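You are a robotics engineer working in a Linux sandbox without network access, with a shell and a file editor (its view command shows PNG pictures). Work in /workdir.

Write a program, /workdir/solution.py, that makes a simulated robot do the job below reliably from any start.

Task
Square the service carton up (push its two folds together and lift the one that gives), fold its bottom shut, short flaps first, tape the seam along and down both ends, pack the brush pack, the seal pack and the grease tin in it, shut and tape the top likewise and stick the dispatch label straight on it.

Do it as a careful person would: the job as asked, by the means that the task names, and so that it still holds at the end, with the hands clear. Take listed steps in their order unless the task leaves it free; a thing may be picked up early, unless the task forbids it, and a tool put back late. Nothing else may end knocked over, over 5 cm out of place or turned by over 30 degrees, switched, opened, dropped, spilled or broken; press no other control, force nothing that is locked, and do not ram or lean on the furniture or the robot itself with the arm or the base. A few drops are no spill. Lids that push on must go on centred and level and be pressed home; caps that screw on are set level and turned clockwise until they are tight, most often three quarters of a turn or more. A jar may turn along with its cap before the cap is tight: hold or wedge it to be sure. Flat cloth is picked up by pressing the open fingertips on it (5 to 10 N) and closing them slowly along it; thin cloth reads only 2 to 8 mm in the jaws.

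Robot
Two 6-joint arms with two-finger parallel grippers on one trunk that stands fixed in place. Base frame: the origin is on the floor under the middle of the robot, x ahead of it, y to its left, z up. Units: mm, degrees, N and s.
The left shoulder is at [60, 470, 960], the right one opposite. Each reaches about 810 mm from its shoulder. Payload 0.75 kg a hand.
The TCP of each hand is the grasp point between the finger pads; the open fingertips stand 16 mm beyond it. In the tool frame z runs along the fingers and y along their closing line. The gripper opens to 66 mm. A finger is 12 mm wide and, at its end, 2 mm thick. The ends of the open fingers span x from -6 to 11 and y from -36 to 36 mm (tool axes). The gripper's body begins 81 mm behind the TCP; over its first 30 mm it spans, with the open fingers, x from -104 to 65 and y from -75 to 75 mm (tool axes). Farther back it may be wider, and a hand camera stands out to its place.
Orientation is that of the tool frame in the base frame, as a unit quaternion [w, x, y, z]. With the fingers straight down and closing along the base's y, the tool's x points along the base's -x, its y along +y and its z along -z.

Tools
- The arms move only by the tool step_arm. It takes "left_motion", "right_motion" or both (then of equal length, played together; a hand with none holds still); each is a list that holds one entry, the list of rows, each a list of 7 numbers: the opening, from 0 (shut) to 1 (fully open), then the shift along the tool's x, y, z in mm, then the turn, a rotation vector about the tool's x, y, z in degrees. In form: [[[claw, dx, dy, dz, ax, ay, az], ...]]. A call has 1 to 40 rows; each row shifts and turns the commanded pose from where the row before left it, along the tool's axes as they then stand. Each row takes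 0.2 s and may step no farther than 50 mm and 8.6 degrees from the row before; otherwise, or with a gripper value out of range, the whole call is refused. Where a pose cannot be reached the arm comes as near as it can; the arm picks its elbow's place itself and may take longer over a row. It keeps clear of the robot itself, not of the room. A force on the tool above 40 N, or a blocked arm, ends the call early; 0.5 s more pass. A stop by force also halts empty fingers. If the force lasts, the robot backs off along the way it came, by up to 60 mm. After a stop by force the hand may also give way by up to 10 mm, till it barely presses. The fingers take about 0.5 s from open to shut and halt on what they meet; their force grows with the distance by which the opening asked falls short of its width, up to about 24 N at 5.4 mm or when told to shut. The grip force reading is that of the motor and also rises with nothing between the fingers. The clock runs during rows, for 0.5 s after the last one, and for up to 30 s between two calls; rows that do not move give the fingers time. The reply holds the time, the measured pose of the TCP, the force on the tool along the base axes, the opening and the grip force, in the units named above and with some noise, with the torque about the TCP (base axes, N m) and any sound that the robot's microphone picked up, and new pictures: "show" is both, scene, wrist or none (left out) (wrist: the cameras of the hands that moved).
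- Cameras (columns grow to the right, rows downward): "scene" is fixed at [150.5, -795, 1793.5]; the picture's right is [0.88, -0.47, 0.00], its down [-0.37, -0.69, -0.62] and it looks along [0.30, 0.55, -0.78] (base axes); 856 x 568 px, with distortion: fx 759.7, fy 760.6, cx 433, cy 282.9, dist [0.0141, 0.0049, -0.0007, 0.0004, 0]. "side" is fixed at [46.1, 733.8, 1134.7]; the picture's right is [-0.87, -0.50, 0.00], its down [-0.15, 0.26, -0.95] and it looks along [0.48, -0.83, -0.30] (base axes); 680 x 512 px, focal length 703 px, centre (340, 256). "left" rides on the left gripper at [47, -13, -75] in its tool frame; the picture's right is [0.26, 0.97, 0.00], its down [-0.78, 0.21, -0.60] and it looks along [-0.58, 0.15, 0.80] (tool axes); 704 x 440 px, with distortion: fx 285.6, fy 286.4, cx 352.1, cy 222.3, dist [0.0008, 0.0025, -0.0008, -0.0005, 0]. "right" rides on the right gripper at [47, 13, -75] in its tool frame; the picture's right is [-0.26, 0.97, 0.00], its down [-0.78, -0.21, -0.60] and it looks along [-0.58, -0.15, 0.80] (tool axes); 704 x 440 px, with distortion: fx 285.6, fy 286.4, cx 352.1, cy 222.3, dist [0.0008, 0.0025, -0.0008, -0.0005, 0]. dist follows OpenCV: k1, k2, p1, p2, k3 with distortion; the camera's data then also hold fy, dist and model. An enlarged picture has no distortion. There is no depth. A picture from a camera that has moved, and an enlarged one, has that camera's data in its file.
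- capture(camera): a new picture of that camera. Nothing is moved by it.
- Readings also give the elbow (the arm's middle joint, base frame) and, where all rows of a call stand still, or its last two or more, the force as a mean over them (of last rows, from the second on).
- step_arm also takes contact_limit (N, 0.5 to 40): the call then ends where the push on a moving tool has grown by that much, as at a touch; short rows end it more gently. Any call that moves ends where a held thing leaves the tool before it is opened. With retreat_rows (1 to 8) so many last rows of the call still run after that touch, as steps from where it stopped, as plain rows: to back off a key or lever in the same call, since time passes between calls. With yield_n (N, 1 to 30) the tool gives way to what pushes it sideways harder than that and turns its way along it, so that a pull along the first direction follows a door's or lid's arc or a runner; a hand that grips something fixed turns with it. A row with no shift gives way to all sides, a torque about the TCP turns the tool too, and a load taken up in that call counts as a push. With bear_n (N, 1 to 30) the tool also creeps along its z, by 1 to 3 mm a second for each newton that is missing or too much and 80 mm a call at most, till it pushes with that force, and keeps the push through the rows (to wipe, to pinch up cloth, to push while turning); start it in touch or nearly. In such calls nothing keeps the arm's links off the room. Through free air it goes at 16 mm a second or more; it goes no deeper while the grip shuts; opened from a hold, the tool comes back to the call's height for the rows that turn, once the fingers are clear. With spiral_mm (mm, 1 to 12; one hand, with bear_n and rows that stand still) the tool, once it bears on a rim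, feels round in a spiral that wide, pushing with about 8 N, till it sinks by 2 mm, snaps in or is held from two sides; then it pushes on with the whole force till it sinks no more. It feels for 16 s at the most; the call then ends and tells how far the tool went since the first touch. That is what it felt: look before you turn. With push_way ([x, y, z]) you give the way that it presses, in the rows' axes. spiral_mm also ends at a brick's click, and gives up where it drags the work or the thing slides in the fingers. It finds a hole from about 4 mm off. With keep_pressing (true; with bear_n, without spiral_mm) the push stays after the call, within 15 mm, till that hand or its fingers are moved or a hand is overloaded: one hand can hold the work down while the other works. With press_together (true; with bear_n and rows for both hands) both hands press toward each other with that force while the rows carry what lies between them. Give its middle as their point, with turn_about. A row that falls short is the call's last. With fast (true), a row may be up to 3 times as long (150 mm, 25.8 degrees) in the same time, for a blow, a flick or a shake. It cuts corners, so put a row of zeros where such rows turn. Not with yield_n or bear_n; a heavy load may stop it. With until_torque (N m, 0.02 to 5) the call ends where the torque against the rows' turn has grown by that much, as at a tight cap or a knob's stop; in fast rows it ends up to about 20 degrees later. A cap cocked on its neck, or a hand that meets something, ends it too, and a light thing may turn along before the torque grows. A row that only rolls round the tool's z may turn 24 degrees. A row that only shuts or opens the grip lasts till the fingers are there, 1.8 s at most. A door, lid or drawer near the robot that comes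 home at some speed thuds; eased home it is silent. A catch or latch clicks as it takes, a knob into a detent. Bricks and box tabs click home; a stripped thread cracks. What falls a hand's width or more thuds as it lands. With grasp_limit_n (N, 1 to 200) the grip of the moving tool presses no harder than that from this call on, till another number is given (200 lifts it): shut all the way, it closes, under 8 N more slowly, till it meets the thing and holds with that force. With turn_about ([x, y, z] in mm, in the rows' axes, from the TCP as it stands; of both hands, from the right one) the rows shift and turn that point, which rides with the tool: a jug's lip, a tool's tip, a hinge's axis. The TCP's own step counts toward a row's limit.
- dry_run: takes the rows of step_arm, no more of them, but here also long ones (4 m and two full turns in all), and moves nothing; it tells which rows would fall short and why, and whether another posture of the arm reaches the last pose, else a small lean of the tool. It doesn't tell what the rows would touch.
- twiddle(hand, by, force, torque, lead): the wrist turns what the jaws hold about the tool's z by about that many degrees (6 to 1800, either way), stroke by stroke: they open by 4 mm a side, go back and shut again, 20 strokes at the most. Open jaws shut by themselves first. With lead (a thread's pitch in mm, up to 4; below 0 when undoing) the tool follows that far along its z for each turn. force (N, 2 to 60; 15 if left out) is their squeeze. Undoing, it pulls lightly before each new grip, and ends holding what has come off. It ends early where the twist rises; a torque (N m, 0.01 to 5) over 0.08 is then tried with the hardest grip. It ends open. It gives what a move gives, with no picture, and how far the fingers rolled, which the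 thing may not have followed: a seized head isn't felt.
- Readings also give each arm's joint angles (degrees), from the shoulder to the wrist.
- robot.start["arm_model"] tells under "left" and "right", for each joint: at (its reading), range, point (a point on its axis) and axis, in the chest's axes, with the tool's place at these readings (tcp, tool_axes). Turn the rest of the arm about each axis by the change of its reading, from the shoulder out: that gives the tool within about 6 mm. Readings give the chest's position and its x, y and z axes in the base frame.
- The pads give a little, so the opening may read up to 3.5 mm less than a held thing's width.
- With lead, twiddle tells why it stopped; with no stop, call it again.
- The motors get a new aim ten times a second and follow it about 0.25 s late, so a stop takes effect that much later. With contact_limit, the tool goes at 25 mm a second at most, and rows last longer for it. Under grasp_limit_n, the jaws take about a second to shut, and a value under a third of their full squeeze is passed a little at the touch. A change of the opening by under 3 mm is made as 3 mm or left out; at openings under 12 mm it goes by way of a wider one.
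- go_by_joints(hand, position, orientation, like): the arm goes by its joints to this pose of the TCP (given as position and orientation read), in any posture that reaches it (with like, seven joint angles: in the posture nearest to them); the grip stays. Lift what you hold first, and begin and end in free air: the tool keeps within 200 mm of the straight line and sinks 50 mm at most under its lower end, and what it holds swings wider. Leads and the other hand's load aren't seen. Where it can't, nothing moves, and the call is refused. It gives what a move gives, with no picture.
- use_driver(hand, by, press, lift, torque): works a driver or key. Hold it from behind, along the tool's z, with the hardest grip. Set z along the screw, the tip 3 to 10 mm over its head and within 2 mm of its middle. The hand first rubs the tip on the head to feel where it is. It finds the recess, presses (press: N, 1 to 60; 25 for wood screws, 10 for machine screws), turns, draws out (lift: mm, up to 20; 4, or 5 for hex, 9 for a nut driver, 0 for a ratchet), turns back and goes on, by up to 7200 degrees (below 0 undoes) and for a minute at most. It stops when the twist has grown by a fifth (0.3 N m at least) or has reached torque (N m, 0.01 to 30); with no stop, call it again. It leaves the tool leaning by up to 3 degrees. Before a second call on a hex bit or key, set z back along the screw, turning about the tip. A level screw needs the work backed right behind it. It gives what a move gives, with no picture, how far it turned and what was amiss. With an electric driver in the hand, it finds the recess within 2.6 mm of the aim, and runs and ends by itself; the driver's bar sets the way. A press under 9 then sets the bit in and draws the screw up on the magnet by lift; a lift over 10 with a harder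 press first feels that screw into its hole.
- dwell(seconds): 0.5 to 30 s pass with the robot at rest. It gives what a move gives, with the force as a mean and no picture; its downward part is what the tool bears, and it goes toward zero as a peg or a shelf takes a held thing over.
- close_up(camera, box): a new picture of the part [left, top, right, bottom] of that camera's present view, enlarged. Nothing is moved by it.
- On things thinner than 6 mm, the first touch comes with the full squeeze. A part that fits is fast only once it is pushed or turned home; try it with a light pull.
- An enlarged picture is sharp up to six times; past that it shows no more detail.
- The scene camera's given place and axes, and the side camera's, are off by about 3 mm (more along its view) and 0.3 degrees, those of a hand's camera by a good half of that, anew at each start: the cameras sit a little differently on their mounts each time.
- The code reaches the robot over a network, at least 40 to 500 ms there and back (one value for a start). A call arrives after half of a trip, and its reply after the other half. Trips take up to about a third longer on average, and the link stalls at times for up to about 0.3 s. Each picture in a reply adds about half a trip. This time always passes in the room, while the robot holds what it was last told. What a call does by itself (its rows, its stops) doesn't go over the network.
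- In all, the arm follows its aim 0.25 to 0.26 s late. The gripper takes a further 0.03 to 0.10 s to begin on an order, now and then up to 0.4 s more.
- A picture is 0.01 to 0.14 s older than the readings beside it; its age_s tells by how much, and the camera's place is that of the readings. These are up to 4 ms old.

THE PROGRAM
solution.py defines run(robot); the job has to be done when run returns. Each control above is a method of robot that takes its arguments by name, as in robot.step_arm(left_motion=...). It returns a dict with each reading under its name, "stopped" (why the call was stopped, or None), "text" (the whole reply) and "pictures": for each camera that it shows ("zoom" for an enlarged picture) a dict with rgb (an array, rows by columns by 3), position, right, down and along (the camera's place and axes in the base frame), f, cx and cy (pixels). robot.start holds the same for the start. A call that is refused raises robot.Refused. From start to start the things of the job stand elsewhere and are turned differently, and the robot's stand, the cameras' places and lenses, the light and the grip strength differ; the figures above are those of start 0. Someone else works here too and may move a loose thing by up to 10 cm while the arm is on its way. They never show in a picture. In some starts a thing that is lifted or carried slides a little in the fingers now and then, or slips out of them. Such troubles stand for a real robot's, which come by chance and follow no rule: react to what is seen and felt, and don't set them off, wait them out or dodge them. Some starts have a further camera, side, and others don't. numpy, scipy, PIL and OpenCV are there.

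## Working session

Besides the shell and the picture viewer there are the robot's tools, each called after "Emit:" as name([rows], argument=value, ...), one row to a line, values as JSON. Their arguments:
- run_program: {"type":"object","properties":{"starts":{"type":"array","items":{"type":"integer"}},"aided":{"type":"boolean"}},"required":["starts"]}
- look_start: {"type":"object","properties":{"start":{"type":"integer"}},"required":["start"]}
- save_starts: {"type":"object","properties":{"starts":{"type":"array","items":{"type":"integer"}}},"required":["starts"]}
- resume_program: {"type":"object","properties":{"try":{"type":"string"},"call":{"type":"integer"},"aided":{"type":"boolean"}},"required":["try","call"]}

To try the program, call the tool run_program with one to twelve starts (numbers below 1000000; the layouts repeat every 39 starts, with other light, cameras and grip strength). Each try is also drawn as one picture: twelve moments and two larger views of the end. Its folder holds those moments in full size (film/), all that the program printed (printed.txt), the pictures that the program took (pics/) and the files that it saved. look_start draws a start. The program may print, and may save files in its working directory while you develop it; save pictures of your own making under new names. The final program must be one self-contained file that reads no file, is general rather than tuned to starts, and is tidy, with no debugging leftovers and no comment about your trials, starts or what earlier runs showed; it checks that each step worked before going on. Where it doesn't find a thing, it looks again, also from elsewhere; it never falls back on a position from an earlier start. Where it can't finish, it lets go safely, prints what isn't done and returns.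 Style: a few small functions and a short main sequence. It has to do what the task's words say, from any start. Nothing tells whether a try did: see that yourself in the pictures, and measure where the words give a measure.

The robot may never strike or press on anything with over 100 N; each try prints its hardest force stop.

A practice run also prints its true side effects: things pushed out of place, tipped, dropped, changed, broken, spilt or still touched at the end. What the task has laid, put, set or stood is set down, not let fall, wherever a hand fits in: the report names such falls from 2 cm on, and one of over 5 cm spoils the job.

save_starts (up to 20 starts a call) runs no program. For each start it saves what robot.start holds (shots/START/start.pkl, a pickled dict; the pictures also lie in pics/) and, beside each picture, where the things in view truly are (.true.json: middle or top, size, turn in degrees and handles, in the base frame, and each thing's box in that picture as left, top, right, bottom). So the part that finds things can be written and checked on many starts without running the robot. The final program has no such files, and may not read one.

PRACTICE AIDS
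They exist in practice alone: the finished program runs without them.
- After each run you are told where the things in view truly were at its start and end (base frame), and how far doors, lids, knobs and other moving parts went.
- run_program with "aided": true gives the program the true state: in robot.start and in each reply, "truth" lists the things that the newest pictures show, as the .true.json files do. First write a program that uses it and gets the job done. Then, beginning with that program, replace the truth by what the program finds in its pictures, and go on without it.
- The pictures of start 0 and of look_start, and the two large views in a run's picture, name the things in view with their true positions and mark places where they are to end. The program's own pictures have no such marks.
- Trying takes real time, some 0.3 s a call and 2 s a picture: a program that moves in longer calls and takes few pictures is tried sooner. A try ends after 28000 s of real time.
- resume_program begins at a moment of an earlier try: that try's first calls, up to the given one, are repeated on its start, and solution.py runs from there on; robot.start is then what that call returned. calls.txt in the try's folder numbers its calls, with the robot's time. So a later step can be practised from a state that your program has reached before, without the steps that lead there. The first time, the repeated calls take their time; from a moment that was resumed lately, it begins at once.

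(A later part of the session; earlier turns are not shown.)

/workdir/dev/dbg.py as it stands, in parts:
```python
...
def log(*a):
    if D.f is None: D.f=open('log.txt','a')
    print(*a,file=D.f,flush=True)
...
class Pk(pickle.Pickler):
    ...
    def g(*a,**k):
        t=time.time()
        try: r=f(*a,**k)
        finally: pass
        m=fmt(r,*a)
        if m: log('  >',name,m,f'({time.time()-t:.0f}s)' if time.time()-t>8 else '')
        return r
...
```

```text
truly, parts that move: service carton left bottom flap turns from 90 (shut) to 0 (open) degrees: 0 at the start, 0 to 131.1 on the way, 90 at the end; service carton front bottom flap turns from 90 (shut) to 0 (open) degrees: 0 at the start, 0 to 90.4 on the way, 90.3 at the end; service carton left wall turns from 90 (shut) to 0 (open) degrees: 2 at the start, 2 to 135 on the way, 87.8 at the end; service carton left top flap turns from 90 (shut) to 0 (open) degrees: 0 at the start, 0 to 12.6 on the way, 1.1 at the end; service carton front top flap turns from 90 (shut) to 0 (open) degrees: 0 at the start, -0.9 to 7.2 on the way, 2.3 at the end; service carton back bottom flap turns from 90 (shut) to 0 (open) degrees: 0 at the start, -18.2 to 90.4 on the way, 90.2 at the end; service carton back wall turns from 90 (shut) to 0 (open) degrees: 178 at the start, 45 to 178 on the way, 92.2 at the end; service carton right bottom flap turns from 90 (shut) to 0 (open) degrees: -0 at the start, -1.2 to 135.3 on the way, 90 at the end
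EXC Failed('the right arm cannot reach [ 482. -142. 1046.]')

start 6: the program ran to its end; ended at 504 s after 165 calls; force stops 3, the hardest at 47 N; side effects: sk carton right is still touched; sk carton back is still touched; picture: runs/092_start6/film.png
truly, at the start (base frame, mm): service carton middle [426.0, -293.0, 742.0], turned -101.0 degrees; brush pack middle [390.0, 146.0, 755.0], turned 69.0 degrees; service carton inside top [383.0, -284.0, 818.0], turned -101.0 degrees; seal pack middle [292.0, -101.0, 753.0], turned 168.0 degrees; grease tin middle [292.0, 79.0, 757.0], turned -111.0 degrees; dispatch label middle [440.0, -50.0, 815.0], turned -90.0 degrees; service carton front bottom flap middle [339.0, -276.0, 742.0], turned to 0.0 degrees (shut 90.0, open 0.0); service carton left bottom flap middle [350.0, -242.0, 748.0], turned to 0.0 degrees (shut 90.0, open 0.0); service carton back bottom flap middle [311.0, -423.0, 751.0], turned to 0.0 degrees (shut 90.0, open 0.0); service carton left wall middle [433.0, -258.0, 748.0], turned to 2.0 degrees (shut 90.0, open 0.0); service carton back wall middle [398.0, -440.0, 751.0], turned to 178.0 degrees (shut 90.0, open 0.0); service carton right bottom flap middle [308.0, -458.0, 744.0], turned to -0.0 degrees (shut 90.0, open 0.0); service carton right wall middle [391.0, -474.0, 744.0], turned to 2.0 degrees (shut 90.0, open 0.0); service carton left top flap middle [516.0, -274.0, 748.0], turned to 0.0 degrees (shut 90.0, open 0.0); service carton front top flap middle [514.0, -309.0, 742.0], turned to 0.0 degrees (shut 90.0, open 0.0); service carton back top flap middle [485.0, -457.0, 751.0], turned to 0.0 degrees (shut 90.0, open 0.0)
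truly, at the end (base frame, mm): service carton middle [352.0, -258.0, 752.0], turned -97.0 degrees; brush pack middle [390.0, 146.0, 755.0], turned 69.0 degrees; service carton inside top [305.0, -258.0, 827.0], turned -97.0 degrees; seal pack middle [385.0, 269.0, 753.0], turned 180.0 degrees; grease tin middle [292.0, 79.0, 757.0], turned -111.0 degrees; dispatch label middle [441.0, -47.0, 815.0], turned -91.0 degrees; service carton right wall middle [343.0, -320.0, 803.0], turned to 135.0 degrees (shut 90.0, open 0.0); service carton right bottom flap middle [259.0, -310.0, 801.0], turned to 0.0 degrees (shut 90.0, open 0.0); service carton right top flap middle [428.0, -330.0, 805.0], turned to 0.0 degrees (shut 90.0, open 0.0); service carton front bottom flap middle [264.0, -247.0, 750.0], turned to 1.3 degrees (shut 90.0, open 0.0); service carton back wall middle [361.0, -161.0, 869.0], turned to 45.0 degrees (shut 90.0, open 0.0); service carton back bottom flap middle [272.0, -150.0, 867.0], turned to 0.0 degrees (shut 90.0, open 0.0); service carton front top flap middle [440.0, -268.0, 754.0], turned to 0.7 degrees (shut 90.0, open 0.0); service carton back top flap middle [449.0, -171.0, 871.0], turned to 0.0 degrees (shut 90.0, open 0.0); service carton left wall middle [369.0, -99.0, 818.0], turned to 135.0 degrees (shut 90.0, open 0.0); service carton left bottom flap middle [285.0, -89.0, 816.0], turned to -0.0 degrees (shut 90.0, open 0.0)
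truly, parts that move: service carton front bottom flap turns from 90 (shut) to 0 (open) degrees: 0 at the start, 0 to 1.4 on the way, 1.3 at the end; service carton left bottom flap turns from 90 (shut) to 0 (open) degrees: 0 at the start, 0 to 0 on the way, -0 at the end; service carton back bottom flap turns from 90 (shut) to 0 (open) degrees: 0 at the start, 0 to 0 on the way, 0 at the end; service carton left wall turns from 90 (shut) to 0 (open) degrees: 2 at the start, 2 to 135 on the way, 135 at the end; service carton back wall turns from 90 (shut) to 0 (open) degrees: 178 at the start, 45 to 178 on the way, 45 at the end; service carton right bottom flap turns from 90 (shut) to 0 (open) degrees: -0 at the start, -0 to -0 on the way, 0 at the end; service carton right wall turns from 90 (shut) to 0 (open) degrees: 2 at the start, 2 to 135 on the way, 135 at the end; service carton left top flap turns from 90 (shut) to 0 (open) degrees: 0 at the start, 0 to 0 on the way, 0 at the end
EXC Failed('a move was stopped: stopped in row 19 (right hand): the force on the tool passed its limit at 47 N (the readings are from after the stop); the

start 7: the program ran to its end; ended at 967 s after 320 calls; force stops 1, the hardest at 40 N; side effects: sk carton back bottom is still touched; sk carton front bottom is still touched; picture: runs/092_start7/film.png
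truly, at the start (base frame, mm): service carton middle [460.0, -196.0, 742.0], turned -98.0 degrees; brush pack middle [350.0, 64.0, 755.0], turned -108.0 degrees; service carton inside top [416.0, -190.0, 818.0], turned -98.0 degrees; seal pack middle [416.0, 264.0, 753.0], turned 115.0 degrees; grease tin middle [592.0, 222.0, 757.0], turned 180.0 degrees; dispatch label middle [452.0, 76.0, 815.0], turned -81.0 degrees; label feeder middle [478.0, 80.0, 777.0], turned -81.0 degrees; service carton left bottom flap middle [381.0, -150.0, 748.0], turned to 0.0 degrees (shut 90.0, open 0.0); service carton front bottom flap middle [372.0, -184.0, 742.0], turned to 0.0 degrees (shut 90.0, open 0.0); service carton left wall middle [465.0, -162.0, 748.0], turned to 2.0 degrees (shut 90.0, open 0.0); service carton back bottom flap middle [351.0, -333.0, 751.0], turned to 0.0 degrees (shut 90.0, open 0.0); service carton left top flap middle [549.0, -173.0, 748.0], turned to 0.0 degrees (shut 90.0, open 0.0); service carton back wall middle [439.0, -345.0, 751.0], turned to 178.0 degrees (shut 90.0, open 0.0); service carton right bottom flap middle [350.0, -368.0, 744.0], turned to -0.0 degrees (shut 90.0, open 0.0); service carton front top flap middle [548.0, -209.0, 742.0], turned to 0.0 degrees (shut 90.0, open 0.0); service carton right wall middle [434.0, -380.0, 744.0], turned to 2.0 degrees (shut 90.0, open 0.0)
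truly, at the end (base frame, mm): service carton middle [447.0, -55.0, 866.0], turned 162.0 degrees; brush pack middle [383.0, 330.0, 755.0], turned -151.0 degrees; service carton inside top [424.0, -128.0, 911.0], turned 162.0 degrees; seal pack middle [416.0, 264.0, 753.0], turned 115.0 degrees; grease tin middle [592.0, 222.0, 757.0], turned 180.0 degrees; dispatch label middle [452.0, 77.0, 815.0], turned -81.0 degrees; service carton left bottom flap middle [494.0, -151.0, 913.0], turned to 90.0 degrees (shut 90.0, open 0.0); service carton right bottom flap middle [354.0, -106.0, 913.0], turned to 90.0 degrees (shut 90.0, open 0.0); service carton front bottom flap middle [436.0, -92.0, 917.0], turned to 90.3 degrees (shut 90.0, open 0.0); service carton back bottom flap middle [412.0, -165.0, 917.0], turned to 90.3 degrees (shut 90.0, open 0.0); service carton left wall middle [530.0, -163.0, 866.0], turned to 89.8 degrees (shut 90.0, open 0.0); service carton right wall middle [317.0, -94.0, 866.0], turned to 89.8 degrees (shut 90.0, open 0.0); service carton back wall middle [400.0, -202.0, 866.0], turned to 90.2 degrees (shut 90.0, open 0.0); service carton left top flap middle [530.0, -162.0, 782.0], turned to 1.0 degrees (shut 90.0, open 0.0); service carton right top flap middle [317.0, -94.0, 781.0], turned to 0.0 degrees (shut 90.0, open 0.0); service carton back top flap middle [400.0, -201.0, 778.0], turned to 0.5 degrees (shut 90.0, open 0.0)
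truly, parts that move: service carton left bottom flap turns from 90 (shut) to 0 (open) degrees: 0 at the start, 0 to 124 on the way, 90 at the end; service carton front bottom flap turns from 90 (shut) to 0 (open) degrees: 0 at the start, -1.5 to 90.4 on the way, 90.3 at the end; service carton left wall turns from 90 (shut) to 0 (open) degrees: 2 at the start, 2 to 135 on the way, 89.8 at the end; service carton back bottom flap turns from 90 (shut) to 0 (open) degrees: 0 at the start, -12.2 to 90.4 on the way, 90.3 at the end; service carton left top flap turns from 90 (shut) to 0 (open) degrees: 0 at the start, 0 to 1.2 on the way, 1 at the end; service carton back wall turns from 90 (shut) to 0 (open) degrees: 178 at the start, 45 to 178 on the way, 90.2 at the end; service carton right bottom flap turns from 90 (shut) to 0 (open) degrees: -0 at the start, -0 to 134.5 on the way, 90 at the end; service carton front top flap turns from 90 (shut) to 0 (open) degrees: 0 at the start, -0.8 to 4.8 on the way, 0.9 at the end
EXC Failed('the right arm cannot reach [ 494. -147. 1046.]')

start 9: the program ran to its end; ended at 2436 s after 874 calls; force stops 2, the hardest at 40 N; side effects: sk carton front bottom is still touched; picture: runs/092_start9/film.png
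truly, at the start (base frame, mm): service carton middle [437.0, -236.0, 742.0], turned -63.0 degrees; brush pack middle [292.0, -99.0, 755.0], turned -89.0 degrees; service carton inside top [398.0, -257.0, 818.0], turned -63.0 degrees; seal pack middle [436.0, 50.0, 753.0], turned -124.0 degrees; grease tin middle [416.0, 160.0, 757.0], turned 142.0 degrees; dispatch label middle [545.0, -25.0, 815.0], turned -91.0 degrees; service carton left bottom flap middle [346.0, -244.0, 748.0], turned to 0.0 degrees (shut 90.0, open 0.0); service carton front bottom flap middle [358.0, -277.0, 742.0], turned to 0.0 degrees (shut 90.0, open 0.0); service carton left wall middle [421.0, -205.0, 748.0], turned to 2.0 degrees (shut 90.0, open 0.0); service carton back bottom flap middle [428.0, -410.0, 751.0], turned to 0.0 degrees (shut 90.0, open 0.0); service carton back wall middle [506.0, -369.0, 751.0], turned to 178.0 degrees (shut 90.0, open 0.0); service carton right bottom flap middle [447.0, -440.0, 744.0], turned to -0.0 degrees (shut 90.0, open 0.0); service carton left top flap middle [496.0, -166.0, 748.0], turned to 0.0 degrees (shut 90.0, open 0.0); service carton front top flap middle [516.0, -195.0, 742.0], turned to 0.0 degrees (shut 90.0, open 0.0); label feeder middle [571.0, -25.0, 777.0], turned -91.0 degrees; service carton right wall middle [523.0, -401.0, 744.0], turned to 2.0 degrees (shut 90.0, open 0.0)
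truly, at the end (base frame, mm): service carton middle [377.0, -83.0, 866.0], turned 168.0 degrees; brush pack middle [374.0, 274.0, 755.0], turned 0.0 degrees; service carton inside top [361.0, -158.0, 911.0], turned 168.0 degrees; seal pack middle [436.0, 50.0, 753.0], turned -124.0 degrees; grease tin middle [416.0, 160.0, 757.0], turned 142.0 degrees; dispatch label middle [545.0, -25.0, 815.0], turned -91.0 degrees; service carton right bottom flap middle [289.0, -143.0, 913.0], turned to 90.0 degrees (shut 90.0, open 0.0); service carton back bottom flap middle [353.0, -196.0, 917.0], turned to 90.3 degrees (shut 90.0, open 0.0); service carton front bottom flap middle [369.0, -120.0, 917.0], turned to 90.3 degrees (shut 90.0, open 0.0); red tape gun middle [483.0, -673.0, 769.0], turned -7.0 degrees; service carton right wall middle [252.0, -135.0, 866.0], turned to 89.9 degrees (shut 90.0, open 0.0); service carton back wall middle [345.0, -233.0, 866.0], turned to 90.1 degrees (shut 90.0, open 0.0); service carton left bottom flap middle [433.0, -173.0, 913.0], turned to 90.0 degrees (shut 90.0, open 0.0); service carton right top flap middle [252.0, -135.0, 782.0], turned to 1.0 degrees (shut 90.0, open 0.0); service carton left wall middle [471.0, -181.0, 866.0], turned to 89.9 degrees (shut 90.0, open 0.0); service carton back top flap middle [345.0, -234.0, 778.0], turned to -1.9 degrees (shut 90.0, open 0.0)
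truly, parts that move: service carton left bottom flap turns from 90 (shut) to 0 (open) degrees: 0 at the start, 0 to 131.8 on the way, 90 at the end; service carton front bottom flap turns from 90 (shut) to 0 (open) degrees: 0 at the start, 0 to 90.4 on the way, 90.3 at the end; service carton left wall turns from 90 (shut) to 0 (open) degrees: 2 at the start, 2 to 135 on the way, 89.9 at the end; service carton back bottom flap turns from 90 (shut) to 0 (open) degrees: 0 at the start, -16.7 to 90.4 on the way, 90.3 at the end; service carton back wall turns from 90 (shut) to 0 (open) degrees: 178 at the start, 45 to 178 on the way, 90.1 at the end; service carton right bottom flap turns from 90 (shut) to 0 (open) degrees: -0 at the start, -0.1 to 133.9 on the way, 90 at the end; service carton left top flap turns from 90 (shut) to 0 (open) degrees: 0 at the start, 0 to 0.3 on the way, 0.2 at the end; service carton front top flap turns from 90 (shut) to 0 (open) degrees: 0 at the start, -0.3 to 7.3 on the way, 2.7 at the end
EXC Failed('a move was stopped: stopped in row 12 (right hand): the held thing left the tool; the commanded pose is now the measured one')

start 11: the program ran to its end; ended at 957 s after 301 calls; force stops 0; side effects: sk carton back bottom is still touched; sk carton front bottom is still touched; picture: runs/092_start11/film.png
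truly, at the start (base frame, mm): service carton middle [490.0, -125.0, 742.0], turned -90.0 degrees; brush pack middle [395.0, 60.0, 755.0], turned -6.0 degrees; service carton inside top [445.0, -125.0, 818.0], turned -90.0 degrees; seal pack middle [361.0, 140.0, 753.0], turned 71.0 degrees; grease tin middle [362.0, 260.0, 757.0], turned 18.0 degrees; dispatch label middle [540.0, 100.0, 815.0], turned -90.0 degrees; service carton left bottom flap middle [405.0, -90.0, 748.0], turned to 0.0 degrees (shut 90.0, open 0.0); service carton front bottom flap middle [401.0, -125.0, 742.0], turned to 0.0 degrees (shut 90.0, open 0.0); label feeder middle [566.0, 100.0, 777.0], turned -90.0 degrees; service carton back bottom flap middle [401.0, -275.0, 751.0], turned to 0.0 degrees (shut 90.0, open 0.0); service carton left wall middle [490.0, -90.0, 748.0], turned to 2.0 degrees (shut 90.0, open 0.0); service carton right bottom flap middle [405.0, -310.0, 744.0], turned to -0.0 degrees (shut 90.0, open 0.0); service carton back wall middle [490.0, -275.0, 751.0], turned to 178.0 degrees (shut 90.0, open 0.0); service carton right wall middle [490.0, -310.0, 744.0], turned to 2.0 degrees (shut 90.0, open 0.0); service carton left top flap middle [575.0, -90.0, 748.0], turned to 0.0 degrees (shut 90.0, open 0.0); service carton front top flap middle [579.0, -125.0, 742.0], turned to 0.0 degrees (shut 90.0, open 0.0)
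truly, at the end (base frame, mm): service carton middle [452.0, -59.0, 866.0], turned 159.0 degrees; brush pack middle [383.0, 414.0, 755.0], turned 1.0 degrees; service carton inside top [424.0, -130.0, 911.0], turned 159.0 degrees; seal pack middle [383.0, 333.0, 753.0], turned 0.0 degrees; grease tin middle [362.0, 260.0, 757.0], turned 18.0 degrees; dispatch label middle [540.0, 100.0, 815.0], turned -90.0 degrees; service carton left bottom flap middle [491.0, -155.0, 913.0], turned to 90.0 degrees (shut 90.0, open 0.0); service carton right bottom flap middle [353.0, -104.0, 913.0], turned to 90.0 degrees (shut 90.0, open 0.0); service carton back bottom flap middle [406.0, -165.0, 917.0], turned to 90.3 degrees (shut 90.0, open 0.0); service carton front bottom flap middle [438.0, -94.0, 917.0], turned to 90.3 degrees (shut 90.0, open 0.0); service carton left wall middle [527.0, -170.0, 866.0], turned to 88.3 degrees (shut 90.0, open 0.0); service carton right wall middle [318.0, -90.0, 866.0], turned to 88.3 degrees (shut 90.0, open 0.0); service carton back wall middle [393.0, -201.0, 866.0], turned to 91.7 degrees (shut 90.0, open 0.0); service carton left top flap middle [526.0, -169.0, 782.0], turned to 1.1 degrees (shut 90.0, open 0.0); service carton right top flap middle [318.0, -90.0, 781.0], turned to 0.0 degrees (shut 90.0, open 0.0); service carton back top flap middle [393.0, -200.0, 778.0], turned to 0.7 degrees (shut 90.0, open 0.0)
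truly, parts that move: service carton left bottom flap turns from 90 (shut) to 0 (open) degrees: 0 at the start, 0 to 130.3 on the way, 90 at the end; service carton front bottom flap turns from 90 (shut) to 0 (open) degrees: 0 at the start, 0 to 90.4 on the way, 90.3 at the end; service carton back bottom flap turns from 90 (shut) to 0 (open) degrees: 0 at the start, -17.6 to 90.4 on the way, 90.3 at the end; service carton left wall turns from 90 (shut) to 0 (open) degrees: 2 at the start, 2 to 135 on the way, 88.3 at the end; service carton right bottom flap turns from 90 (shut) to 0 (open) degrees: -0 at the start, -0.1 to 134.2 on the way, 90 at the end; service carton back wall turns from 90 (shut) to 0 (open) degrees: 178 at the start, 45 to 178 on the way, 91.7 at the end; service carton right wall turns from 90 (shut) to 0 (open) degrees: 2 at the start, 2 to 135 on the way, 88.3 at the end; service carton left top flap turns from 90 (shut) to 0 (open) degrees: 0 at the start, 0 to 11.7 on the way, 1.1 at the end
EXC Failed('the right arm cannot reach [ 495. -156. 1046.]')

start 13: the program ran to its end; ended at 2225 s after 769 calls; force stops 0; side effects: sk carton back top is still touched; sk carton front top is still touched; picture: runs/092_start13/film.png
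truly, at the start (base frame, mm): service carton middle [412.0, -256.0, 742.0], turned -75.0 degrees; brush pack middle [445.0, -44.0, 755.0], turned 57.0 degrees; service carton inside top [369.0, -268.0, 818.0], turned -75.0 degrees; seal pack middle [606.0, 123.0, 753.0], turned -166.0 degrees; grease tin middle [468.0, 61.0, 757.0], turned 131.0 degrees; dispatch label middle [574.0, -11.0, 815.0], turned -111.0 degrees; service carton left bottom flap middle [321.0, -244.0, 748.0], turned to 0.0 degrees (shut 90.0, open 0.0); service carton left wall middle [403.0, -222.0, 748.0], turned to 2.0 degrees (shut 90.0, open 0.0); service carton front bottom flap middle [326.0, -279.0, 742.0], turned to 0.0 degrees (shut 90.0, open 0.0); service carton left top flap middle [485.0, -201.0, 748.0], turned to 0.0 degrees (shut 90.0, open 0.0); service carton front top flap middle [498.0, -233.0, 742.0], turned to 0.0 degrees (shut 90.0, open 0.0); label feeder middle [598.0, -20.0, 777.0], turned -111.0 degrees; service carton back bottom flap middle [365.0, -424.0, 751.0], turned to 0.0 degrees (shut 90.0, open 0.0); service carton back wall middle [451.0, -401.0, 751.0], turned to 178.0 degrees (shut 90.0, open 0.0); service carton right bottom flap middle [378.0, -457.0, 744.0], turned to -0.0 degrees (shut 90.0, open 0.0); service carton right wall middle [460.0, -435.0, 744.0], turned to 2.0 degrees (shut 90.0, open 0.0)
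truly, at the end (base frame, mm): service carton middle [446.0, -76.0, 792.0], turned -12.0 degrees; brush pack middle [370.0, -107.0, 762.0], turned 76.0 degrees; service carton inside top [430.0, -151.0, 748.0], turned -12.0 degrees; seal pack middle [501.0, -125.0, 760.0], turned -102.0 degrees; grease tin middle [435.0, -112.0, 760.0], turned -59.0 degrees; dispatch label middle [574.0, -11.0, 815.0], turned -111.0 degrees; service carton left top flap middle [358.0, -136.0, 839.0], turned to 90.3 degrees (shut 90.0, open 0.0); service carton front top flap middle [438.0, -113.0, 843.0], turned to 90.3 degrees (shut 90.0, open 0.0); service carton back top flap middle [422.0, -189.0, 843.0], turned to 90.3 degrees (shut 90.0, open 0.0); service carton left wall middle [321.0, -129.0, 792.0], turned to 90.1 degrees (shut 90.0, open 0.0); service carton back wall middle [415.0, -226.0, 792.0], turned to 89.9 degrees (shut 90.0, open 0.0); service carton left bottom flap middle [358.0, -136.0, 745.0], turned to 89.7 degrees (shut 90.0, open 0.0); service carton right top flap middle [502.0, -166.0, 839.0], turned to 90.2 degrees (shut 90.0, open 0.0); service carton front bottom flap middle [438.0, -113.0, 742.0], turned to 90.0 degrees (shut 90.0, open 0.0); service carton back bottom flap middle [422.0, -189.0, 742.0], turned to 90.0 degrees (shut 90.0, open 0.0); service carton right bottom flap middle [502.0, -166.0, 745.0], turned to 89.7 degrees (shut 90.0, open 0.0)
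truly, parts that move: service carton left bottom flap turns from 90 (shut) to 0 (open) degrees: 0 at the start, 0 to 131.1 on the way, 89.7 at the end; service carton left wall turns from 90 (shut) to 0 (open) degrees: 2 at the start, 2 to 135 on the way, 90.1 at the end; service carton front bottom flap turns from 90 (shut) to 0 (open) degrees: 0 at the start, 0 to 90.4 on the way, 90 at the end; service carton left top flap turns from 90 (shut) to 0 (open) degrees: 0 at the start, 0 to 136.7 on the way, 90.3 at the end; service carton front top flap turns from 90 (shut) to 0 (open) degrees: 0 at the start, -51 to 90.4 on the way, 90.3 at the end; service carton back bottom flap turns from 90 (shut) to 0 (open) degrees: 0 at the start, -14.9 to 90.4 on the way, 90 at the end; service carton back wall turns from 90 (shut) to 0 (open) degrees: 178 at the start, 45 to 178 on the way, 89.9 at the end; service carton right bottom flap turns from 90 (shut) to 0 (open) degrees: -0 at the start, -0 to 132.9 on the way, 89.7 at the end
EXC Failed('the tape gun is not to be seen')

start 17: the program ran to its end; ended at 2658 s after 859 calls; force stops 5, the hardest at 44 N; side effects: sk carton right top is still touched; sk carton back is still touched; picture: runs/092_start17/film.png
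truly, at the start (base frame, mm): service carton middle [440.0, -125.0, 742.0], turned -90.0 degrees; brush pack middle [303.0, 32.0, 755.0], turned -78.0 degrees; service carton inside top [395.0, -125.0, 818.0], turned -90.0 degrees; seal pack middle [403.0, 181.0, 753.0], turned 15.0 degrees; grease tin middle [303.0, 224.0, 757.0], turned -46.0 degrees; dispatch label middle [490.0, 100.0, 815.0], turned -90.0 degrees; service carton left bottom flap middle [355.0, -90.0, 748.0], turned to 0.0 degrees (shut 90.0, open 0.0); service carton front bottom flap middle [351.0, -125.0, 742.0], turned to 0.0 degrees (shut 90.0, open 0.0); label feeder middle [516.0, 100.0, 777.0], turned -90.0 degrees; service carton left wall middle [440.0, -90.0, 748.0], turned to 2.0 degrees (shut 90.0, open 0.0); service carton back bottom flap middle [351.0, -275.0, 751.0], turned to 0.0 degrees (shut 90.0, open 0.0); service carton back wall middle [440.0, -275.0, 751.0], turned to 178.0 degrees (shut 90.0, open 0.0); service carton right bottom flap middle [355.0, -310.0, 744.0], turned to -0.0 degrees (shut 90.0, open 0.0); service carton left top flap middle [525.0, -90.0, 748.0], turned to 0.0 degrees (shut 90.0, open 0.0); service carton front top flap middle [529.0, -125.0, 742.0], turned to 0.0 degrees (shut 90.0, open 0.0); service carton right wall middle [440.0, -310.0, 744.0], turned to 2.0 degrees (shut 90.0, open 0.0)
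truly, at the end (base frame, mm): service carton middle [455.0, -100.0, 793.0], turned -71.0 degrees; brush pack middle [383.0, -43.0, 762.0], turned -165.0 degrees; service carton inside top [383.0, -125.0, 748.0], turned -71.0 degrees; seal pack middle [434.0, -175.0, 760.0], turned -160.0 degrees; grease tin middle [419.0, -104.0, 761.0], turned 83.0 degrees; dispatch label middle [490.0, 101.0, 815.0], turned -90.0 degrees; service carton right top flap middle [406.0, -195.0, 842.0], turned to 85.6 degrees (shut 90.0, open 0.0); service carton left wall middle [347.0, -19.0, 793.0], turned to 90.0 degrees (shut 90.0, open 0.0); service carton right wall middle [418.0, -231.0, 793.0], turned to 90.0 degrees (shut 90.0, open 0.0); service carton left top flap middle [359.0, -55.0, 842.0], turned to 86.5 degrees (shut 90.0, open 0.0); service carton right bottom flap middle [406.0, -195.0, 746.0], turned to 89.7 degrees (shut 90.0, open 0.0); service carton back wall middle [310.0, -150.0, 792.0], turned to 90.0 degrees (shut 90.0, open 0.0); service carton left bottom flap middle [359.0, -55.0, 746.0], turned to 89.7 degrees (shut 90.0, open 0.0); service carton back top flap middle [274.0, -162.0, 835.0], turned to -102.7 degrees (shut 90.0, open 0.0); service carton back bottom flap middle [346.0, -137.0, 742.0], turned to 89.9 degrees (shut 90.0, open 0.0); service carton front top flap middle [477.0, -93.0, 874.0], turned to -36.6 degrees (shut 90.0, open 0.0)
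truly, parts that move: service carton left bottom flap turns from 90 (shut) to 0 (open) degrees: 0 at the start, 0 to 133 on the way, 89.7 at the end; service carton front bottom flap turns from 90 (shut) to 0 (open) degrees: 0 at the start, 0 to 90.5 on the way, 89.9 at the end; service carton left wall turns from 90 (shut) to 0 (open) degrees: 2 at the start, 2 to 135 on the way, 90 at the end; service carton back bottom flap turns from 90 (shut) to 0 (open) degrees: 0 at the start, -0.4 to 90.5 on the way, 89.9 at the end; service carton back wall turns from 90 (shut) to 0 (open) degrees: 178 at the start, 45 to 178 on the way, 90 at the end; service carton right bottom flap turns from 90 (shut) to 0 (open) degrees: -0 at the start, -0.1 to 133.9 on the way, 89.7 at the end; service carton left top flap turns from 90 (shut) to 0 (open) degrees: 0 at the start, 0 to 143.7 on the way, 86.5 at the end; service carton front top flap turns from 90 (shut) to 0 (open) degrees: 0 at the start, -64.6 to 3.6 on the way, -36.6 at the end
EXC Failed('a move was stopped: stopped in row 6 (right hand): the force on the tool passed its limit at 40 N (the readings are from after the stop); the

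start 19: the program ran to its end; ended at 1215 s after 408 calls; force stops 2, the hardest at 47 N; side effects: sk carton right is still touched; sk carton right top is still touched; sk carton front bottom is still touched; sk gun is still touched; picture: runs/092_start19/film.png
truly, at the start (base frame, mm): service carton middle [409.0, -250.0, 742.0], turned -69.0 degrees; brush pack middle [409.0, 125.0, 755.0], turned 74.0 degrees; service carton inside top [367.0, -266.0, 818.0], turned -69.0 degrees; seal pack middle [322.0, 97.0, 753.0], turned 176.0 degrees; grease tin middle [482.0, 248.0, 757.0], turned -86.0 degrees; dispatch label middle [436.0, -9.0, 815.0], turned -84.0 degrees; service carton left wall middle [397.0, -218.0, 748.0], turned to 2.0 degrees (shut 90.0, open 0.0); label feeder middle [462.0, -6.0, 777.0], turned -84.0 degrees; service carton left bottom flap middle [317.0, -247.0, 748.0], turned to 0.0 degrees (shut 90.0, open 0.0); service carton front bottom flap middle [326.0, -282.0, 742.0], turned to 0.0 degrees (shut 90.0, open 0.0); service carton back wall middle [462.0, -391.0, 751.0], turned to 178.0 degrees (shut 90.0, open 0.0); service carton left top flap middle [476.0, -188.0, 748.0], turned to 0.0 degrees (shut 90.0, open 0.0); service carton back bottom flap middle [379.0, -422.0, 751.0], turned to 0.0 degrees (shut 90.0, open 0.0); service carton front top flap middle [492.0, -219.0, 742.0], turned to 0.0 degrees (shut 90.0, open 0.0); service carton back top flap middle [545.0, -360.0, 751.0], turned to 0.0 degrees (shut 90.0, open 0.0); service carton right wall middle [474.0, -424.0, 744.0], turned to 2.0 degrees (shut 90.0, open 0.0)
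truly, at the end (base frame, mm): service carton middle [288.0, -56.0, 866.0], turned -178.0 degrees; brush pack middle [409.0, 125.0, 755.0], turned 74.0 degrees; service carton inside top [290.0, -132.0, 911.0], turned -178.0 degrees; seal pack middle [322.0, 97.0, 753.0], turned 176.0 degrees; grease tin middle [482.0, 248.0, 757.0], turned -86.0 degrees; dispatch label middle [436.0, -8.0, 816.0], turned -84.0 degrees; service carton left bottom flap middle [361.0, -129.0, 913.0], turned to 90.0 degrees (shut 90.0, open 0.0); service carton front bottom flap middle [289.0, -94.0, 917.0], turned to 90.3 degrees (shut 90.0, open 0.0); red tape gun middle [385.0, -182.0, 1055.0], turned 0.0 degrees; service carton left wall middle [399.0, -129.0, 867.0], turned to 87.7 degrees (shut 90.0, open 0.0); service carton back bottom flap middle [286.0, -171.0, 917.0], turned to 90.0 degrees (shut 90.0, open 0.0); service carton back wall middle [287.0, -209.0, 866.0], turned to 92.3 degrees (shut 90.0, open 0.0); service carton right bottom flap middle [214.0, -136.0, 913.0], turned to 90.0 degrees (shut 90.0, open 0.0); service carton left top flap middle [399.0, -129.0, 782.0], turned to 1.1 degrees (shut 90.0, open 0.0); service carton front top flap middle [288.0, -56.0, 778.0], turned to 0.9 degrees (shut 90.0, open 0.0); service carton right wall middle [176.0, -136.0, 866.0], turned to 87.7 degrees (shut 90.0, open 0.0)
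truly, parts that move: service carton left wall turns from 90 (shut) to 0 (open) degrees: 2 at the start, 2 to 135 on the way, 87.7 at the end; service carton left bottom flap turns from 90 (shut) to 0 (open) degrees: 0 at the start, 0 to 131.1 on the way, 90 at the end; service carton front bottom flap turns from 90 (shut) to 0 (open) degrees: 0 at the start, -1.5 to 90.3 on the way, 90.3 at the end; service carton back wall turns from 90 (shut) to 0 (open) degrees: 178 at the start, 45 to 178 on the way, 92.3 at the end; service carton left top flap turns from 90 (shut) to 0 (open) degrees: 0 at the start, 0 to 5.8 on the way, 1.1 at the end; service carton back bottom flap turns from 90 (shut) to 0 (open) degrees: 0 at the start, -16.5 to 90.4 on the way, 90 at the end; service carton front top flap turns from 90 (shut) to 0 (open) degrees: 0 at the start, -2.2 to 5.9 on the way, 0.9 at the end; service carton back top flap turns from 90 (shut) to 0 (open) degrees: 0 at the start, -3.6 to 5 on the way, 0.2 at the end
EXC Failed('a move was stopped: stopped in row 9 (right hand): the arm was blocked; the commanded pose is now the measured one')

start 21: the program ran to its end; ended at 2147 s after 714 calls; force stops 0; side effects: none; picture: runs/092_start21/film.png
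truly, at the start (base frame, mm): service carton middle [401.0, -198.0, 742.0], turned -94.0 degrees; brush pack middle [335.0, 25.0, 755.0], turned 84.0 degrees; service carton inside top [357.0, -194.0, 818.0], turned -94.0 degrees; seal pack middle [298.0, 150.0, 753.0], turned -2.0 degrees; grease tin middle [403.0, 251.0, 757.0], turned 136.0 degrees; dispatch label middle [494.0, 96.0, 815.0], turned -110.0 degrees; label feeder middle [518.0, 88.0, 777.0], turned -110.0 degrees; service carton left bottom flap middle [319.0, -156.0, 748.0], turned to 0.0 degrees (shut 90.0, open 0.0); service carton front bottom flap middle [313.0, -191.0, 742.0], turned to 0.0 degrees (shut 90.0, open 0.0); service carton left wall middle [404.0, -163.0, 748.0], turned to 2.0 degrees (shut 90.0, open 0.0); service carton back bottom flap middle [301.0, -340.0, 751.0], turned to 0.0 degrees (shut 90.0, open 0.0); service carton back wall middle [390.0, -347.0, 751.0], turned to 178.0 degrees (shut 90.0, open 0.0); service carton left top flap middle [489.0, -169.0, 748.0], turned to 0.0 degrees (shut 90.0, open 0.0); service carton front top flap middle [490.0, -205.0, 742.0], turned to 0.0 degrees (shut 90.0, open 0.0); service carton right bottom flap middle [302.0, -376.0, 744.0], turned to -0.0 degrees (shut 90.0, open 0.0); service carton right wall middle [387.0, -382.0, 744.0], turned to 2.0 degrees (shut 90.0, open 0.0)
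truly, at the end (base frame, mm): service carton middle [397.0, -77.0, 792.0], turned -6.0 degrees; dispatch label middle [381.0, -123.0, 845.0], turned -98.0 degrees; service carton front top flap middle [392.0, -115.0, 843.0], turned to 90.3 degrees (shut 90.0, open 0.0); service carton left top flap middle [316.0, -145.0, 839.0], turned to 90.0 degrees (shut 90.0, open 0.0); service carton back top flap middle [385.0, -192.0, 843.0], turned to 90.1 degrees (shut 90.0, open 0.0); service carton right top flap middle [462.0, -162.0, 839.0], turned to 90.0 degrees (shut 90.0, open 0.0); service carton left wall middle [278.0, -141.0, 792.0], turned to 89.3 degrees (shut 90.0, open 0.0); service carton back wall middle [381.0, -230.0, 792.0], turned to 90.7 degrees (shut 90.0, open 0.0); service carton right wall middle [500.0, -166.0, 792.0], turned to 89.3 degrees (shut 90.0, open 0.0); service carton back bottom flap middle [385.0, -192.0, 742.0], turned to 90.0 degrees (shut 90.0, open 0.0); label feeder middle [518.0, 88.0, 777.0], turned -110.0 degrees; red tape gun middle [433.0, -542.0, 769.0], turned 20.0 degrees
truly, parts that move: service carton left bottom flap turns from 90 (shut) to 0 (open) degrees: 0 at the start, 0 to 133 on the way, 89.7 at the end; service carton front bottom flap turns from 90 (shut) to 0 (open) degrees: 0 at the start, 0 to 90.3 on the way, 90 at the end; service carton left wall turns from 90 (shut) to 0 (open) degrees: 2 at the start, 2 to 135 on the way, 89.3 at the end; service carton back bottom flap turns from 90 (shut) to 0 (open) degrees: 0 at the start, -17.2 to 90.3 on the way, 90 at the end; service carton back wall turns from 90 (shut) to 0 (open) degrees: 178 at the start, 45 to 178 on the way, 90.7 at the end; service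 carton left top flap turns from 90 (shut) to 0 (open) degrees: 0 at the start, 0 to 133.7 on the way, 90 at the end; service carton front top flap turns from 90 (shut) to 0 (open) degrees: 0 at the start, -53.2 to 90.3 on the way, 90.3 at the end; service carton right bottom flap turns from 90 (shut) to 0 (open) degrees: -0 at the start, -0 to 133.9 on the way, 89.7 at the end

start 33: the program ran to its end; ended at 514 s after 173 calls; force stops 1, the hardest at 48 N; side effects: none; picture: runs/092_start33/film.png
truly, at the start (base frame, mm): service carton middle [440.0, -225.0, 742.0], turned -90.0 degrees; brush pack middle [419.0, 194.0, 755.0], turned -172.0 degrees; service carton inside top [395.0, -225.0, 818.0], turned -90.0 degrees; seal pack middle [297.0, 142.0, 753.0], turned -98.0 degrees; grease tin middle [467.0, 108.0, 757.0], turned 23.0 degrees; dispatch label middle [490.0, 0.0, 815.0], turned -90.0 degrees; service carton left bottom flap middle [355.0, -190.0, 748.0], turned to 0.0 degrees (shut 90.0, open 0.0); service carton left wall middle [440.0, -190.0, 748.0], turned to 2.0 degrees (shut 90.0, open 0.0); service carton front bottom flap middle [351.0, -225.0, 742.0], turned to 0.0 degrees (shut 90.0, open 0.0); service carton left top flap middle [525.0, -190.0, 748.0], turned to 0.0 degrees (shut 90.0, open 0.0); label feeder middle [516.0, 0.0, 777.0], turned -90.0 degrees; service carton front top flap middle [529.0, -225.0, 742.0], turned to 0.0 degrees (shut 90.0, open 0.0); service carton back bottom flap middle [351.0, -375.0, 751.0], turned to 0.0 degrees (shut 90.0, open 0.0); service carton back wall middle [440.0, -375.0, 751.0], turned to 178.0 degrees (shut 90.0, open 0.0); service carton right bottom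 flap middle [355.0, -410.0, 744.0], turned to -0.0 degrees (shut 90.0, open 0.0); service carton right wall middle [440.0, -410.0, 744.0], turned to 2.0 degrees (shut 90.0, open 0.0)
truly, at the end (base frame, mm): service carton middle [380.0, -157.0, 742.0], turned -101.0 degrees; brush pack middle [419.0, 194.0, 755.0], turned -172.0 degrees; service carton inside top [337.0, -148.0, 818.0], turned -101.0 degrees; seal pack middle [297.0, 142.0, 753.0], turned -98.0 degrees; grease tin middle [467.0, 108.0, 757.0], turned 23.0 degrees; dispatch label middle [490.0, 0.0, 815.0], turned -90.0 degrees; service carton back bottom flap middle [270.0, -257.0, 835.0], turned to 0.0 degrees (shut 90.0, open 0.0); service carton back wall middle [357.0, -274.0, 835.0], turned to 143.2 degrees (shut 90.0, open 0.0); service carton right bottom flap middle [263.0, -308.0, 787.0], turned to -0.0 degrees (shut 90.0, open 0.0); service carton right wall middle [346.0, -325.0, 787.0], turned to 36.8 degrees (shut 90.0, open 0.0); service carton left bottom flap middle [307.0, -90.0, 790.0], turned to 0.0 degrees (shut 90.0, open 0.0); service carton front bottom flap middle [293.0, -139.0, 742.0], turned to 0.1 degrees (shut 90.0, open 0.0); service carton back top flap middle [444.0, -292.0, 835.0], turned to 0.0 degrees (shut 90.0, open 0.0); service carton left wall middle [391.0, -107.0, 790.0], turned to 36.8 degrees (shut 90.0, open 0.0); service carton right top flap middle [430.0, -341.0, 787.0], turned to -0.0 degrees (shut 90.0, open 0.0); service carton left top flap middle [474.0, -124.0, 789.0], turned to 1.5 degrees (shut 90.0, open 0.0)
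truly, parts that move: service carton left bottom flap turns from 90 (shut) to 0 (open) degrees: 0 at the start, 0 to 0 on the way, 0 at the end; service carton left wall turns from 90 (shut) to 0 (open) degrees: 2 at the start, 2 to 86.3 on the way, 36.8 at the end; service carton front bottom flap turns from 90 (shut) to 0 (open) degrees: 0 at the start, 0 to 0.1 on the way, 0.1 at the end; service carton left top flap turns from 90 (shut) to 0 (open) degrees: 0 at the start, 0 to 1.5 on the way, 1.5 at the end; service carton front top flap turns from 90 (shut) to 0 (open) degrees: 0 at the start, 0 to 0.2 on the way, 0.2 at the end; service carton back bottom flap turns from 90 (shut) to 0 (open) degrees: 0 at the start, 0 to 0 on the way, 0 at the end; service carton back wall turns from 90 (shut) to 0 (open) degrees: 178 at the start, 93.7 to 178 on the way, 143.2 at the end; service carton right bottom flap turns from 90 (shut) to 0 (open) degrees: -0 at the start, -0 to -0 on the way, -0 at the end
EXC Failed("the tube's flap is not in the hand")
```

```bash
cd /workdir
cat > s.sh <<'E'
#!/bin/bash
# s.sh N [cols] [lines]: summary of runs N
cd /workdir; for d in runs/$1*; do echo "$(basename $d): $(grep '===' $d/log.txt | tail -1 | cut -c5-) $(grep -E '> lay_tape|> take_gun' $d/log.txt | sed 's/  > lay_tape //; s/  > take_gun grip /g/; s/ q\[.*//; s/([0-9]*s)//; s/True/T/; s/False/F/' | tr '\n' ' ')"; grep -E "EXC|^  !" $d/log.txt | sed "s/a move was stopped: stopped in row//; s/the force on the tool passed its limit at//; s/ (the readings.*one//; s/; the commanded pose is now the measured one//; s/; trying again//; s/  */ /g; s/\[ /[/g; s/[(']//g; s/),//g" | cut -c1-${2:-150} | uniq | tail -${3:-4}; done
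E
./s.sh 092
```

```text
092_start0: longs done call=268 t=835 g24.4 T |r|rrr|rr|r|r|r|snap  
 ! a move was refused: it found no way there; nothing moved while letting go
 ! 11 right hand): 40 N
 ! 4 right hand): 41 N while letting go
EXC Failedthe right arm cannot reach [475. -143. 1043.]) [stages, 1845 f, 1854 attempt, 1697 tape_seam, 1459 press_longs, 1341 hover, 513 swing, 497 f
092_start11: longs done call=253 t=830 
 ! the right arm cannot reach [508. -174. 1046.]
 ! the right arm cannot reach [503. -170. 1046.]
EXC Failedthe right arm cannot reach [495. -156. 1046.]) [stages, 1845 f, 1854 attempt, 1697 tape_seam, 1459 press_longs, 1346 go, 460 _move, 1742 mov
092_start13: longs2 done call=668 t=1988 g25.8 g26.2 T |r|rrr|rr|rr|r|r|rsnap  g26.2 
 ! the right arm cannot reach [631. -177. 1056.]
 ! 13 right hand): the held thing left the tool while letting go
 ! the tape gun is not to be seen
EXC Failedthe tape gun is not to be seen) [stages, 1845 f, 1854 attempt, 1697 tape_seam, 1460 g, 1813 take_gun, 1363 g, 1813 locate, 755)]
092_start17: longs2 done call=693 t=2180 g32.6 T |r|rrr|rr|rr|r|r|snap  g32.8 T |r|rrr|rr|rr|r|r|snap  g33.0 F |r|snap  
 ! 13 left hand): 40 N
 ! 11 left hand): 40 N
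 ! 9 left hand): 44 N
EXC Failed 6 right hand): 40 N) [stages, 1845 f, 1854 attempt, 1697 tape_seam, 1458 recentre, 1504 carry, 1483 both, 1478 go, 462)]
092_start19: longs done call=226 t=742 g25.9 g25.6 
 ! 19 right hand): 47 N
 ! 9 right hand): the held thing left the tool
 ! 10 right hand): the arm was blocked
EXC Failed 9 right hand): the arm was blocked) [stages, 1845 f, 1854 attempt, 1697 tape_seam, 1461 g, 1813 lay_tape, 1449 along, 1427 roll, 1394 go, 4
092_start21: label done call=710 t=2146 g22.3 T |r|rrr|rr|rr|r|r|snap  g22.0 T |r|rrr|rr|rr|r|r|rsnap  
092_start3: longs done call=235 t=748 g26.9 T |r|rrr|rr|rr|r|r|snap  g26.7 T |r|rrr|rr|rr|r|r|snap  g26.2 F |r|rrr|snap, r|rr|r|r|snap  
 ! the right arm cannot reach [510. -172. 1046.]
 ! the right arm cannot reach [500. -167. 1046.]
EXC Failedthe tape does not take all along the seam) [stages, 1845 f, 1854 attempt, 1697 tape_seam, 1466)]
092_start33: square done call=125 t=344 
 ! 8 right hand): 48 N
 ! the tubes flap is not in the hand
EXC Failed"the tubes flap is not in the hand") [stages, 1845 f, 1854 attempt, 1697 stand_up, 1255)]
092_start5: longs done call=230 t=788 g32.4 g32.7 F |r|snap, rr|rr|rr|r|r|rsnap  g32.5 T |r|rrr|rr|rr|r|r|rsnap  
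 ! the right arm cannot reach [615. -189. 1128.]
 ! the right arm cannot reach [488. -152. 1046.]
EXC Failedthe right arm cannot reach [482. -142. 1046.]) [stages, 1845 f, 1854 attempt, 1697 tape_seam, 1459 press_longs, 1346 go, 460 _move, 1742 mov
092_start6: survey done call=57 t=144 
 ! 10 right hand): 44 N
 ! 11 right hand): 43 N
EXC Failed 19 right hand): 47 N) [stages, 1845 f, 1854 attempt, 1697 square_up, 1212 overbend, 1189 go, 462)]
092_start7: longs done call=246 t=784 
 ! 19 right hand): 40 N
 ! the right arm cannot reach [507. -138. 1015.]
 ! the right arm cannot reach [499. -130. 1015.]
EXC Failedthe right arm cannot reach [494. -147. 1046.]) [stages, 1845 f, 1854 attempt, 1697 tape_seam, 1459 press_longs, 1346 go, 460 _move, 1742 mov
092_start9: longs done call=307 t=916 g32.7 T |r|rrr|rr|rr|r|r|snap  g33.0 T |r|rrr|rr|rr|r|rsnap  g32.7 T |r|rrr|rr|rr|r|rsnap  g32.3 T |r|rrr|r|rr|rr|r|r|snap  g32.3 g32.6 T |r|rrr|rr|rr|r|r|snap  g32.4 F |r|snap, rrr|rr|rr|r|snap  
 ! 3 left hand): 40 N
 ! the tape does not take all along the seam
 ! 4 right hand): the arm was blocked
EXC Failed 12 right hand): the held thing left the tool) [stages, 1845 f, 1854 attempt, 1697 tape_seam, 1460 g, 1813 take_gun, 1376 trace, 473 go, 462
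```

```bash
cd /workdir; cat > g.sh <<'E'
#!/bin/bash
# g.sh run from-regex n [cols]: n log lines from the first match on
cd /workdir; sed 's/stopped in row/row/; s/the force on the tool//; s/ (the readings.*//; s/  */ /g; s/\[ /[/g; s/, / /g; s/heard: //' runs/$1/log.txt | grep -m1 -A$3 -E "$2" | tail -n ${5:-999} | cut -c1-${4:-160}
E
chmod +x g.sh; for s in 3 9; do grep -A12 '> lay_tape True' runs/092_start$s/log.txt | grep '> search' | head -2 | sed 's/  */ /g' | cut -c1-170; done; ./g.sh 092_start6 'push_folds.*L.*R' 16 170; ./g.sh 092_start33 'push_folds.*L.*R' 16 170
```

```text
 > search [ 420. -131. 158. 89. 97. 75. 96. 73.] share 0.68 true [ 416. -130. 157.] c[445, -59, 866] y157 t90 W90 B90,90,90,90 T.,0,2,-1 
 > search [ 419. -133. 158. 88. 90. 75. 89. 72.] share 0.73 true [ 415. -131.5 157. ] c[444, -60, 866] y157 t90 W90 B90,90,90,90 T.,0,0,1 
 > search [ 366. -157. 170. 91. 90. 76. 90. 74.] share 0.74 true [ 368.5 -153.5 170. ] c[382, -78, 866] y170 t90 W90 B90,90,90,90 T.,0,2,0 
 > search [ 372. -155. 171. 91. 90. 77. 89. 75.] share 0.74 true [ 374.5 -152. 171. ] c[387, -76, 866] y171 t90 W90 B90,90,90,90 T.,0,2,0 
#156 push_folds:1168 L[337 -123 756] e[-1 -1 1] F[5 -13 -2] w0.0 R[298 -533 762] e[0 1 -2] F[4 -3 -8] w0.0 
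#157 push_folds:1169 L[337 -133 756] e[1 2 1] F[-6 15 5] w0.0 R[298 -531 764] e[0 0 0] F[6 -5 -6] w0.0 c[347 -256 742] y-95 t0 W2 B0,0,0,0 T0,0,.,.
#158 push_folds:1170 R[301 -524 765] e[0 -28 1] F[1 1 1] w0.0 STOP row 6 (right hand): changed by as much as was asked; the c[348 -256 742] y-95 t0 W2 B0,0,0,0 T0,0,.,.
#159 push_folds:1173 L[339 -135 757] e[3 0 2] F[4 18 0] w0.0 R[295 -523 764] e[-4 1 0] F[-6 -18 2] w0.0 c[347 -257 742] y-96 t0 W2 B0,0,0,0 T0,0,.,.
#160 push_folds:1175 L[337 -134 755] e[0 0 1] F[6 -9 -6] w0.0 R[309 -408 907] e[-2 1 -2] F[-6 -4 -1] w0.0 c[347 -259 743] y-95 t0 W75 B0,0,0,0 T0,0,.,.
 > push_folds 373 [-1. 1.6] (39s)
#161 overbend:1185 R[308 -431 893] e[0 -3 1] F[0 -2 8] w30.4 c[347 -259 743] y-94 t0 W74 B0,0,0,0 T0,0,.,.
#162 overbend:1186 R[311 -404 898] e[0 1 6] F[-7 -4 24] w31.7 c[347 -259 743] y-94 t1 W85 B0,0,0,0 T0,0,.,.
#163 overbend:1187 L[342 -116 770] e[5 3 0] F[6 -10 -6] w0.0 c[347 -259 742] y-94 t0 W85 B0,0,0,0 T0,0,.,.
#164 overbend:1188 L[343 -115 1052] e[1 1 2] F[-6 10 -4] w0.0 c[348 -258 742] y-94 t0 W85 B0,0,0,0 T.,0,1,0
#165 overbend:1189 R[322 -287 866] e[-4 -24 8] F[-6 -7 10] w30.1 STOP row 19 (right hand): passed its limit at 47 N (the readin c[352 -258 752] y-97 t5 W135 B0,0,1,0 T.,0
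EXC Failed('a move was stopped: row 19 (right hand): passed its limit at 47 N
#102 push_folds:1168 L[341 -75 754] e[2 -1 1] F[7 -9 -2] w0.0 R[337 -490 759] e[-1 0 -2] F[4 -2 -6] w0.0 
#103 push_folds:1169 L[339 -87 754] e[0 1 1] F[-5 10 4] w0.0 R[338 -486 761] e[0 0 0] F[6 -4 -5] w0.0 c[365 -207 742] y-90 t0 W2 B0,0,0,0 T0,0,.,.
#104 push_folds:1170 R[340 -478 761] e[2 -27 0] F[-1 1 0] w0.0 STOP row 7 (right hand): changed by as much as was asked; the c[366 -207 742] y-90 t0 W2 B0,0,0,0 T0,0,0,.
#105 push_folds:1173 L[341 -87 754] e[2 1 1] F[0 20 1] w0.0 R[335 -476 761] e[-3 1 0] F[-4 -16 1] w0.0 c[366 -207 742] y-91 t0 W2 B0,0,0,0 T0,0,0,.
#106 push_folds:1175 L[338 -87 753] e[-1 1 2] F[6 -7 -6] w0.0 R[337 -361 903] e[-2 1 -2] F[-6 -6 5] w0.0 c[365 -209 743] y-90 t0 W76 B0,0,0,0 T0,0,.,0
 > push_folds 372 [-1.8 -1.6] (47s)
#107 overbend:1185 R[340 -384 891] e[1 -2 1] F[0 -2 10] w30.8 c[367 -208 743] y-90 t1 W75 B0,0,0,0 T0,0,0,.
#108 overbend:1186 R[340 -355 896] e[0 2 6] F[-4 -4 22] w31.8 c[367 -208 743] y-90 t1 W86 B0,0,0,0 T0,0,0,.
#109 overbend:1187 L[341 -67 765] e[2 5 -2] F[5 -8 -6] w0.0 c[367 -208 742] y-90 t0 W86 B0,0,0,0 T0,0,.,0
#110 overbend:1188 L[342 -67 1051] e[2 0 1] F[0 2 -4] w0.0 c[367 -208 742] y-90 t0 W86 B0,0,0,0 T.,0,0,0
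#111 overbend:1189 R[347 -313 906] e[6 -98 52] F[0 0 1] w30.5 STOP row 8 (right hand): passed its limit at 48 N (the reading c[381 -158 742] y-101 t0 W70 B0,0,0,0 T.,0,0,
 ! a move was stopped: row 8 (right hand): passed its limit at 48 N
#113 let_go:1679 R[345 -321 920] e[-2 0 -5] F[0 1 -5] w45.5 c[380 -157 742] y-101 t0 W37 B0,0,0,0 T.,0,0,0
#114 let_go:1680 R[344 -323 1050] e[-1 -2 0] F[1 1 -4] w45.5 c[380 -157 742] y-101 t0 W37 B0,0,0,0 T2,0,.,0
 > search [363. -218. -101. 74.] share 0.53 true [368.5 -215.5 79. ] c[380 -157 742] y-101 t0 W37 B0,0,0,0 T2,0,.,0 
=== square done call=125 t=344
 > choose_site [360. -160. 169.] score 23 
```

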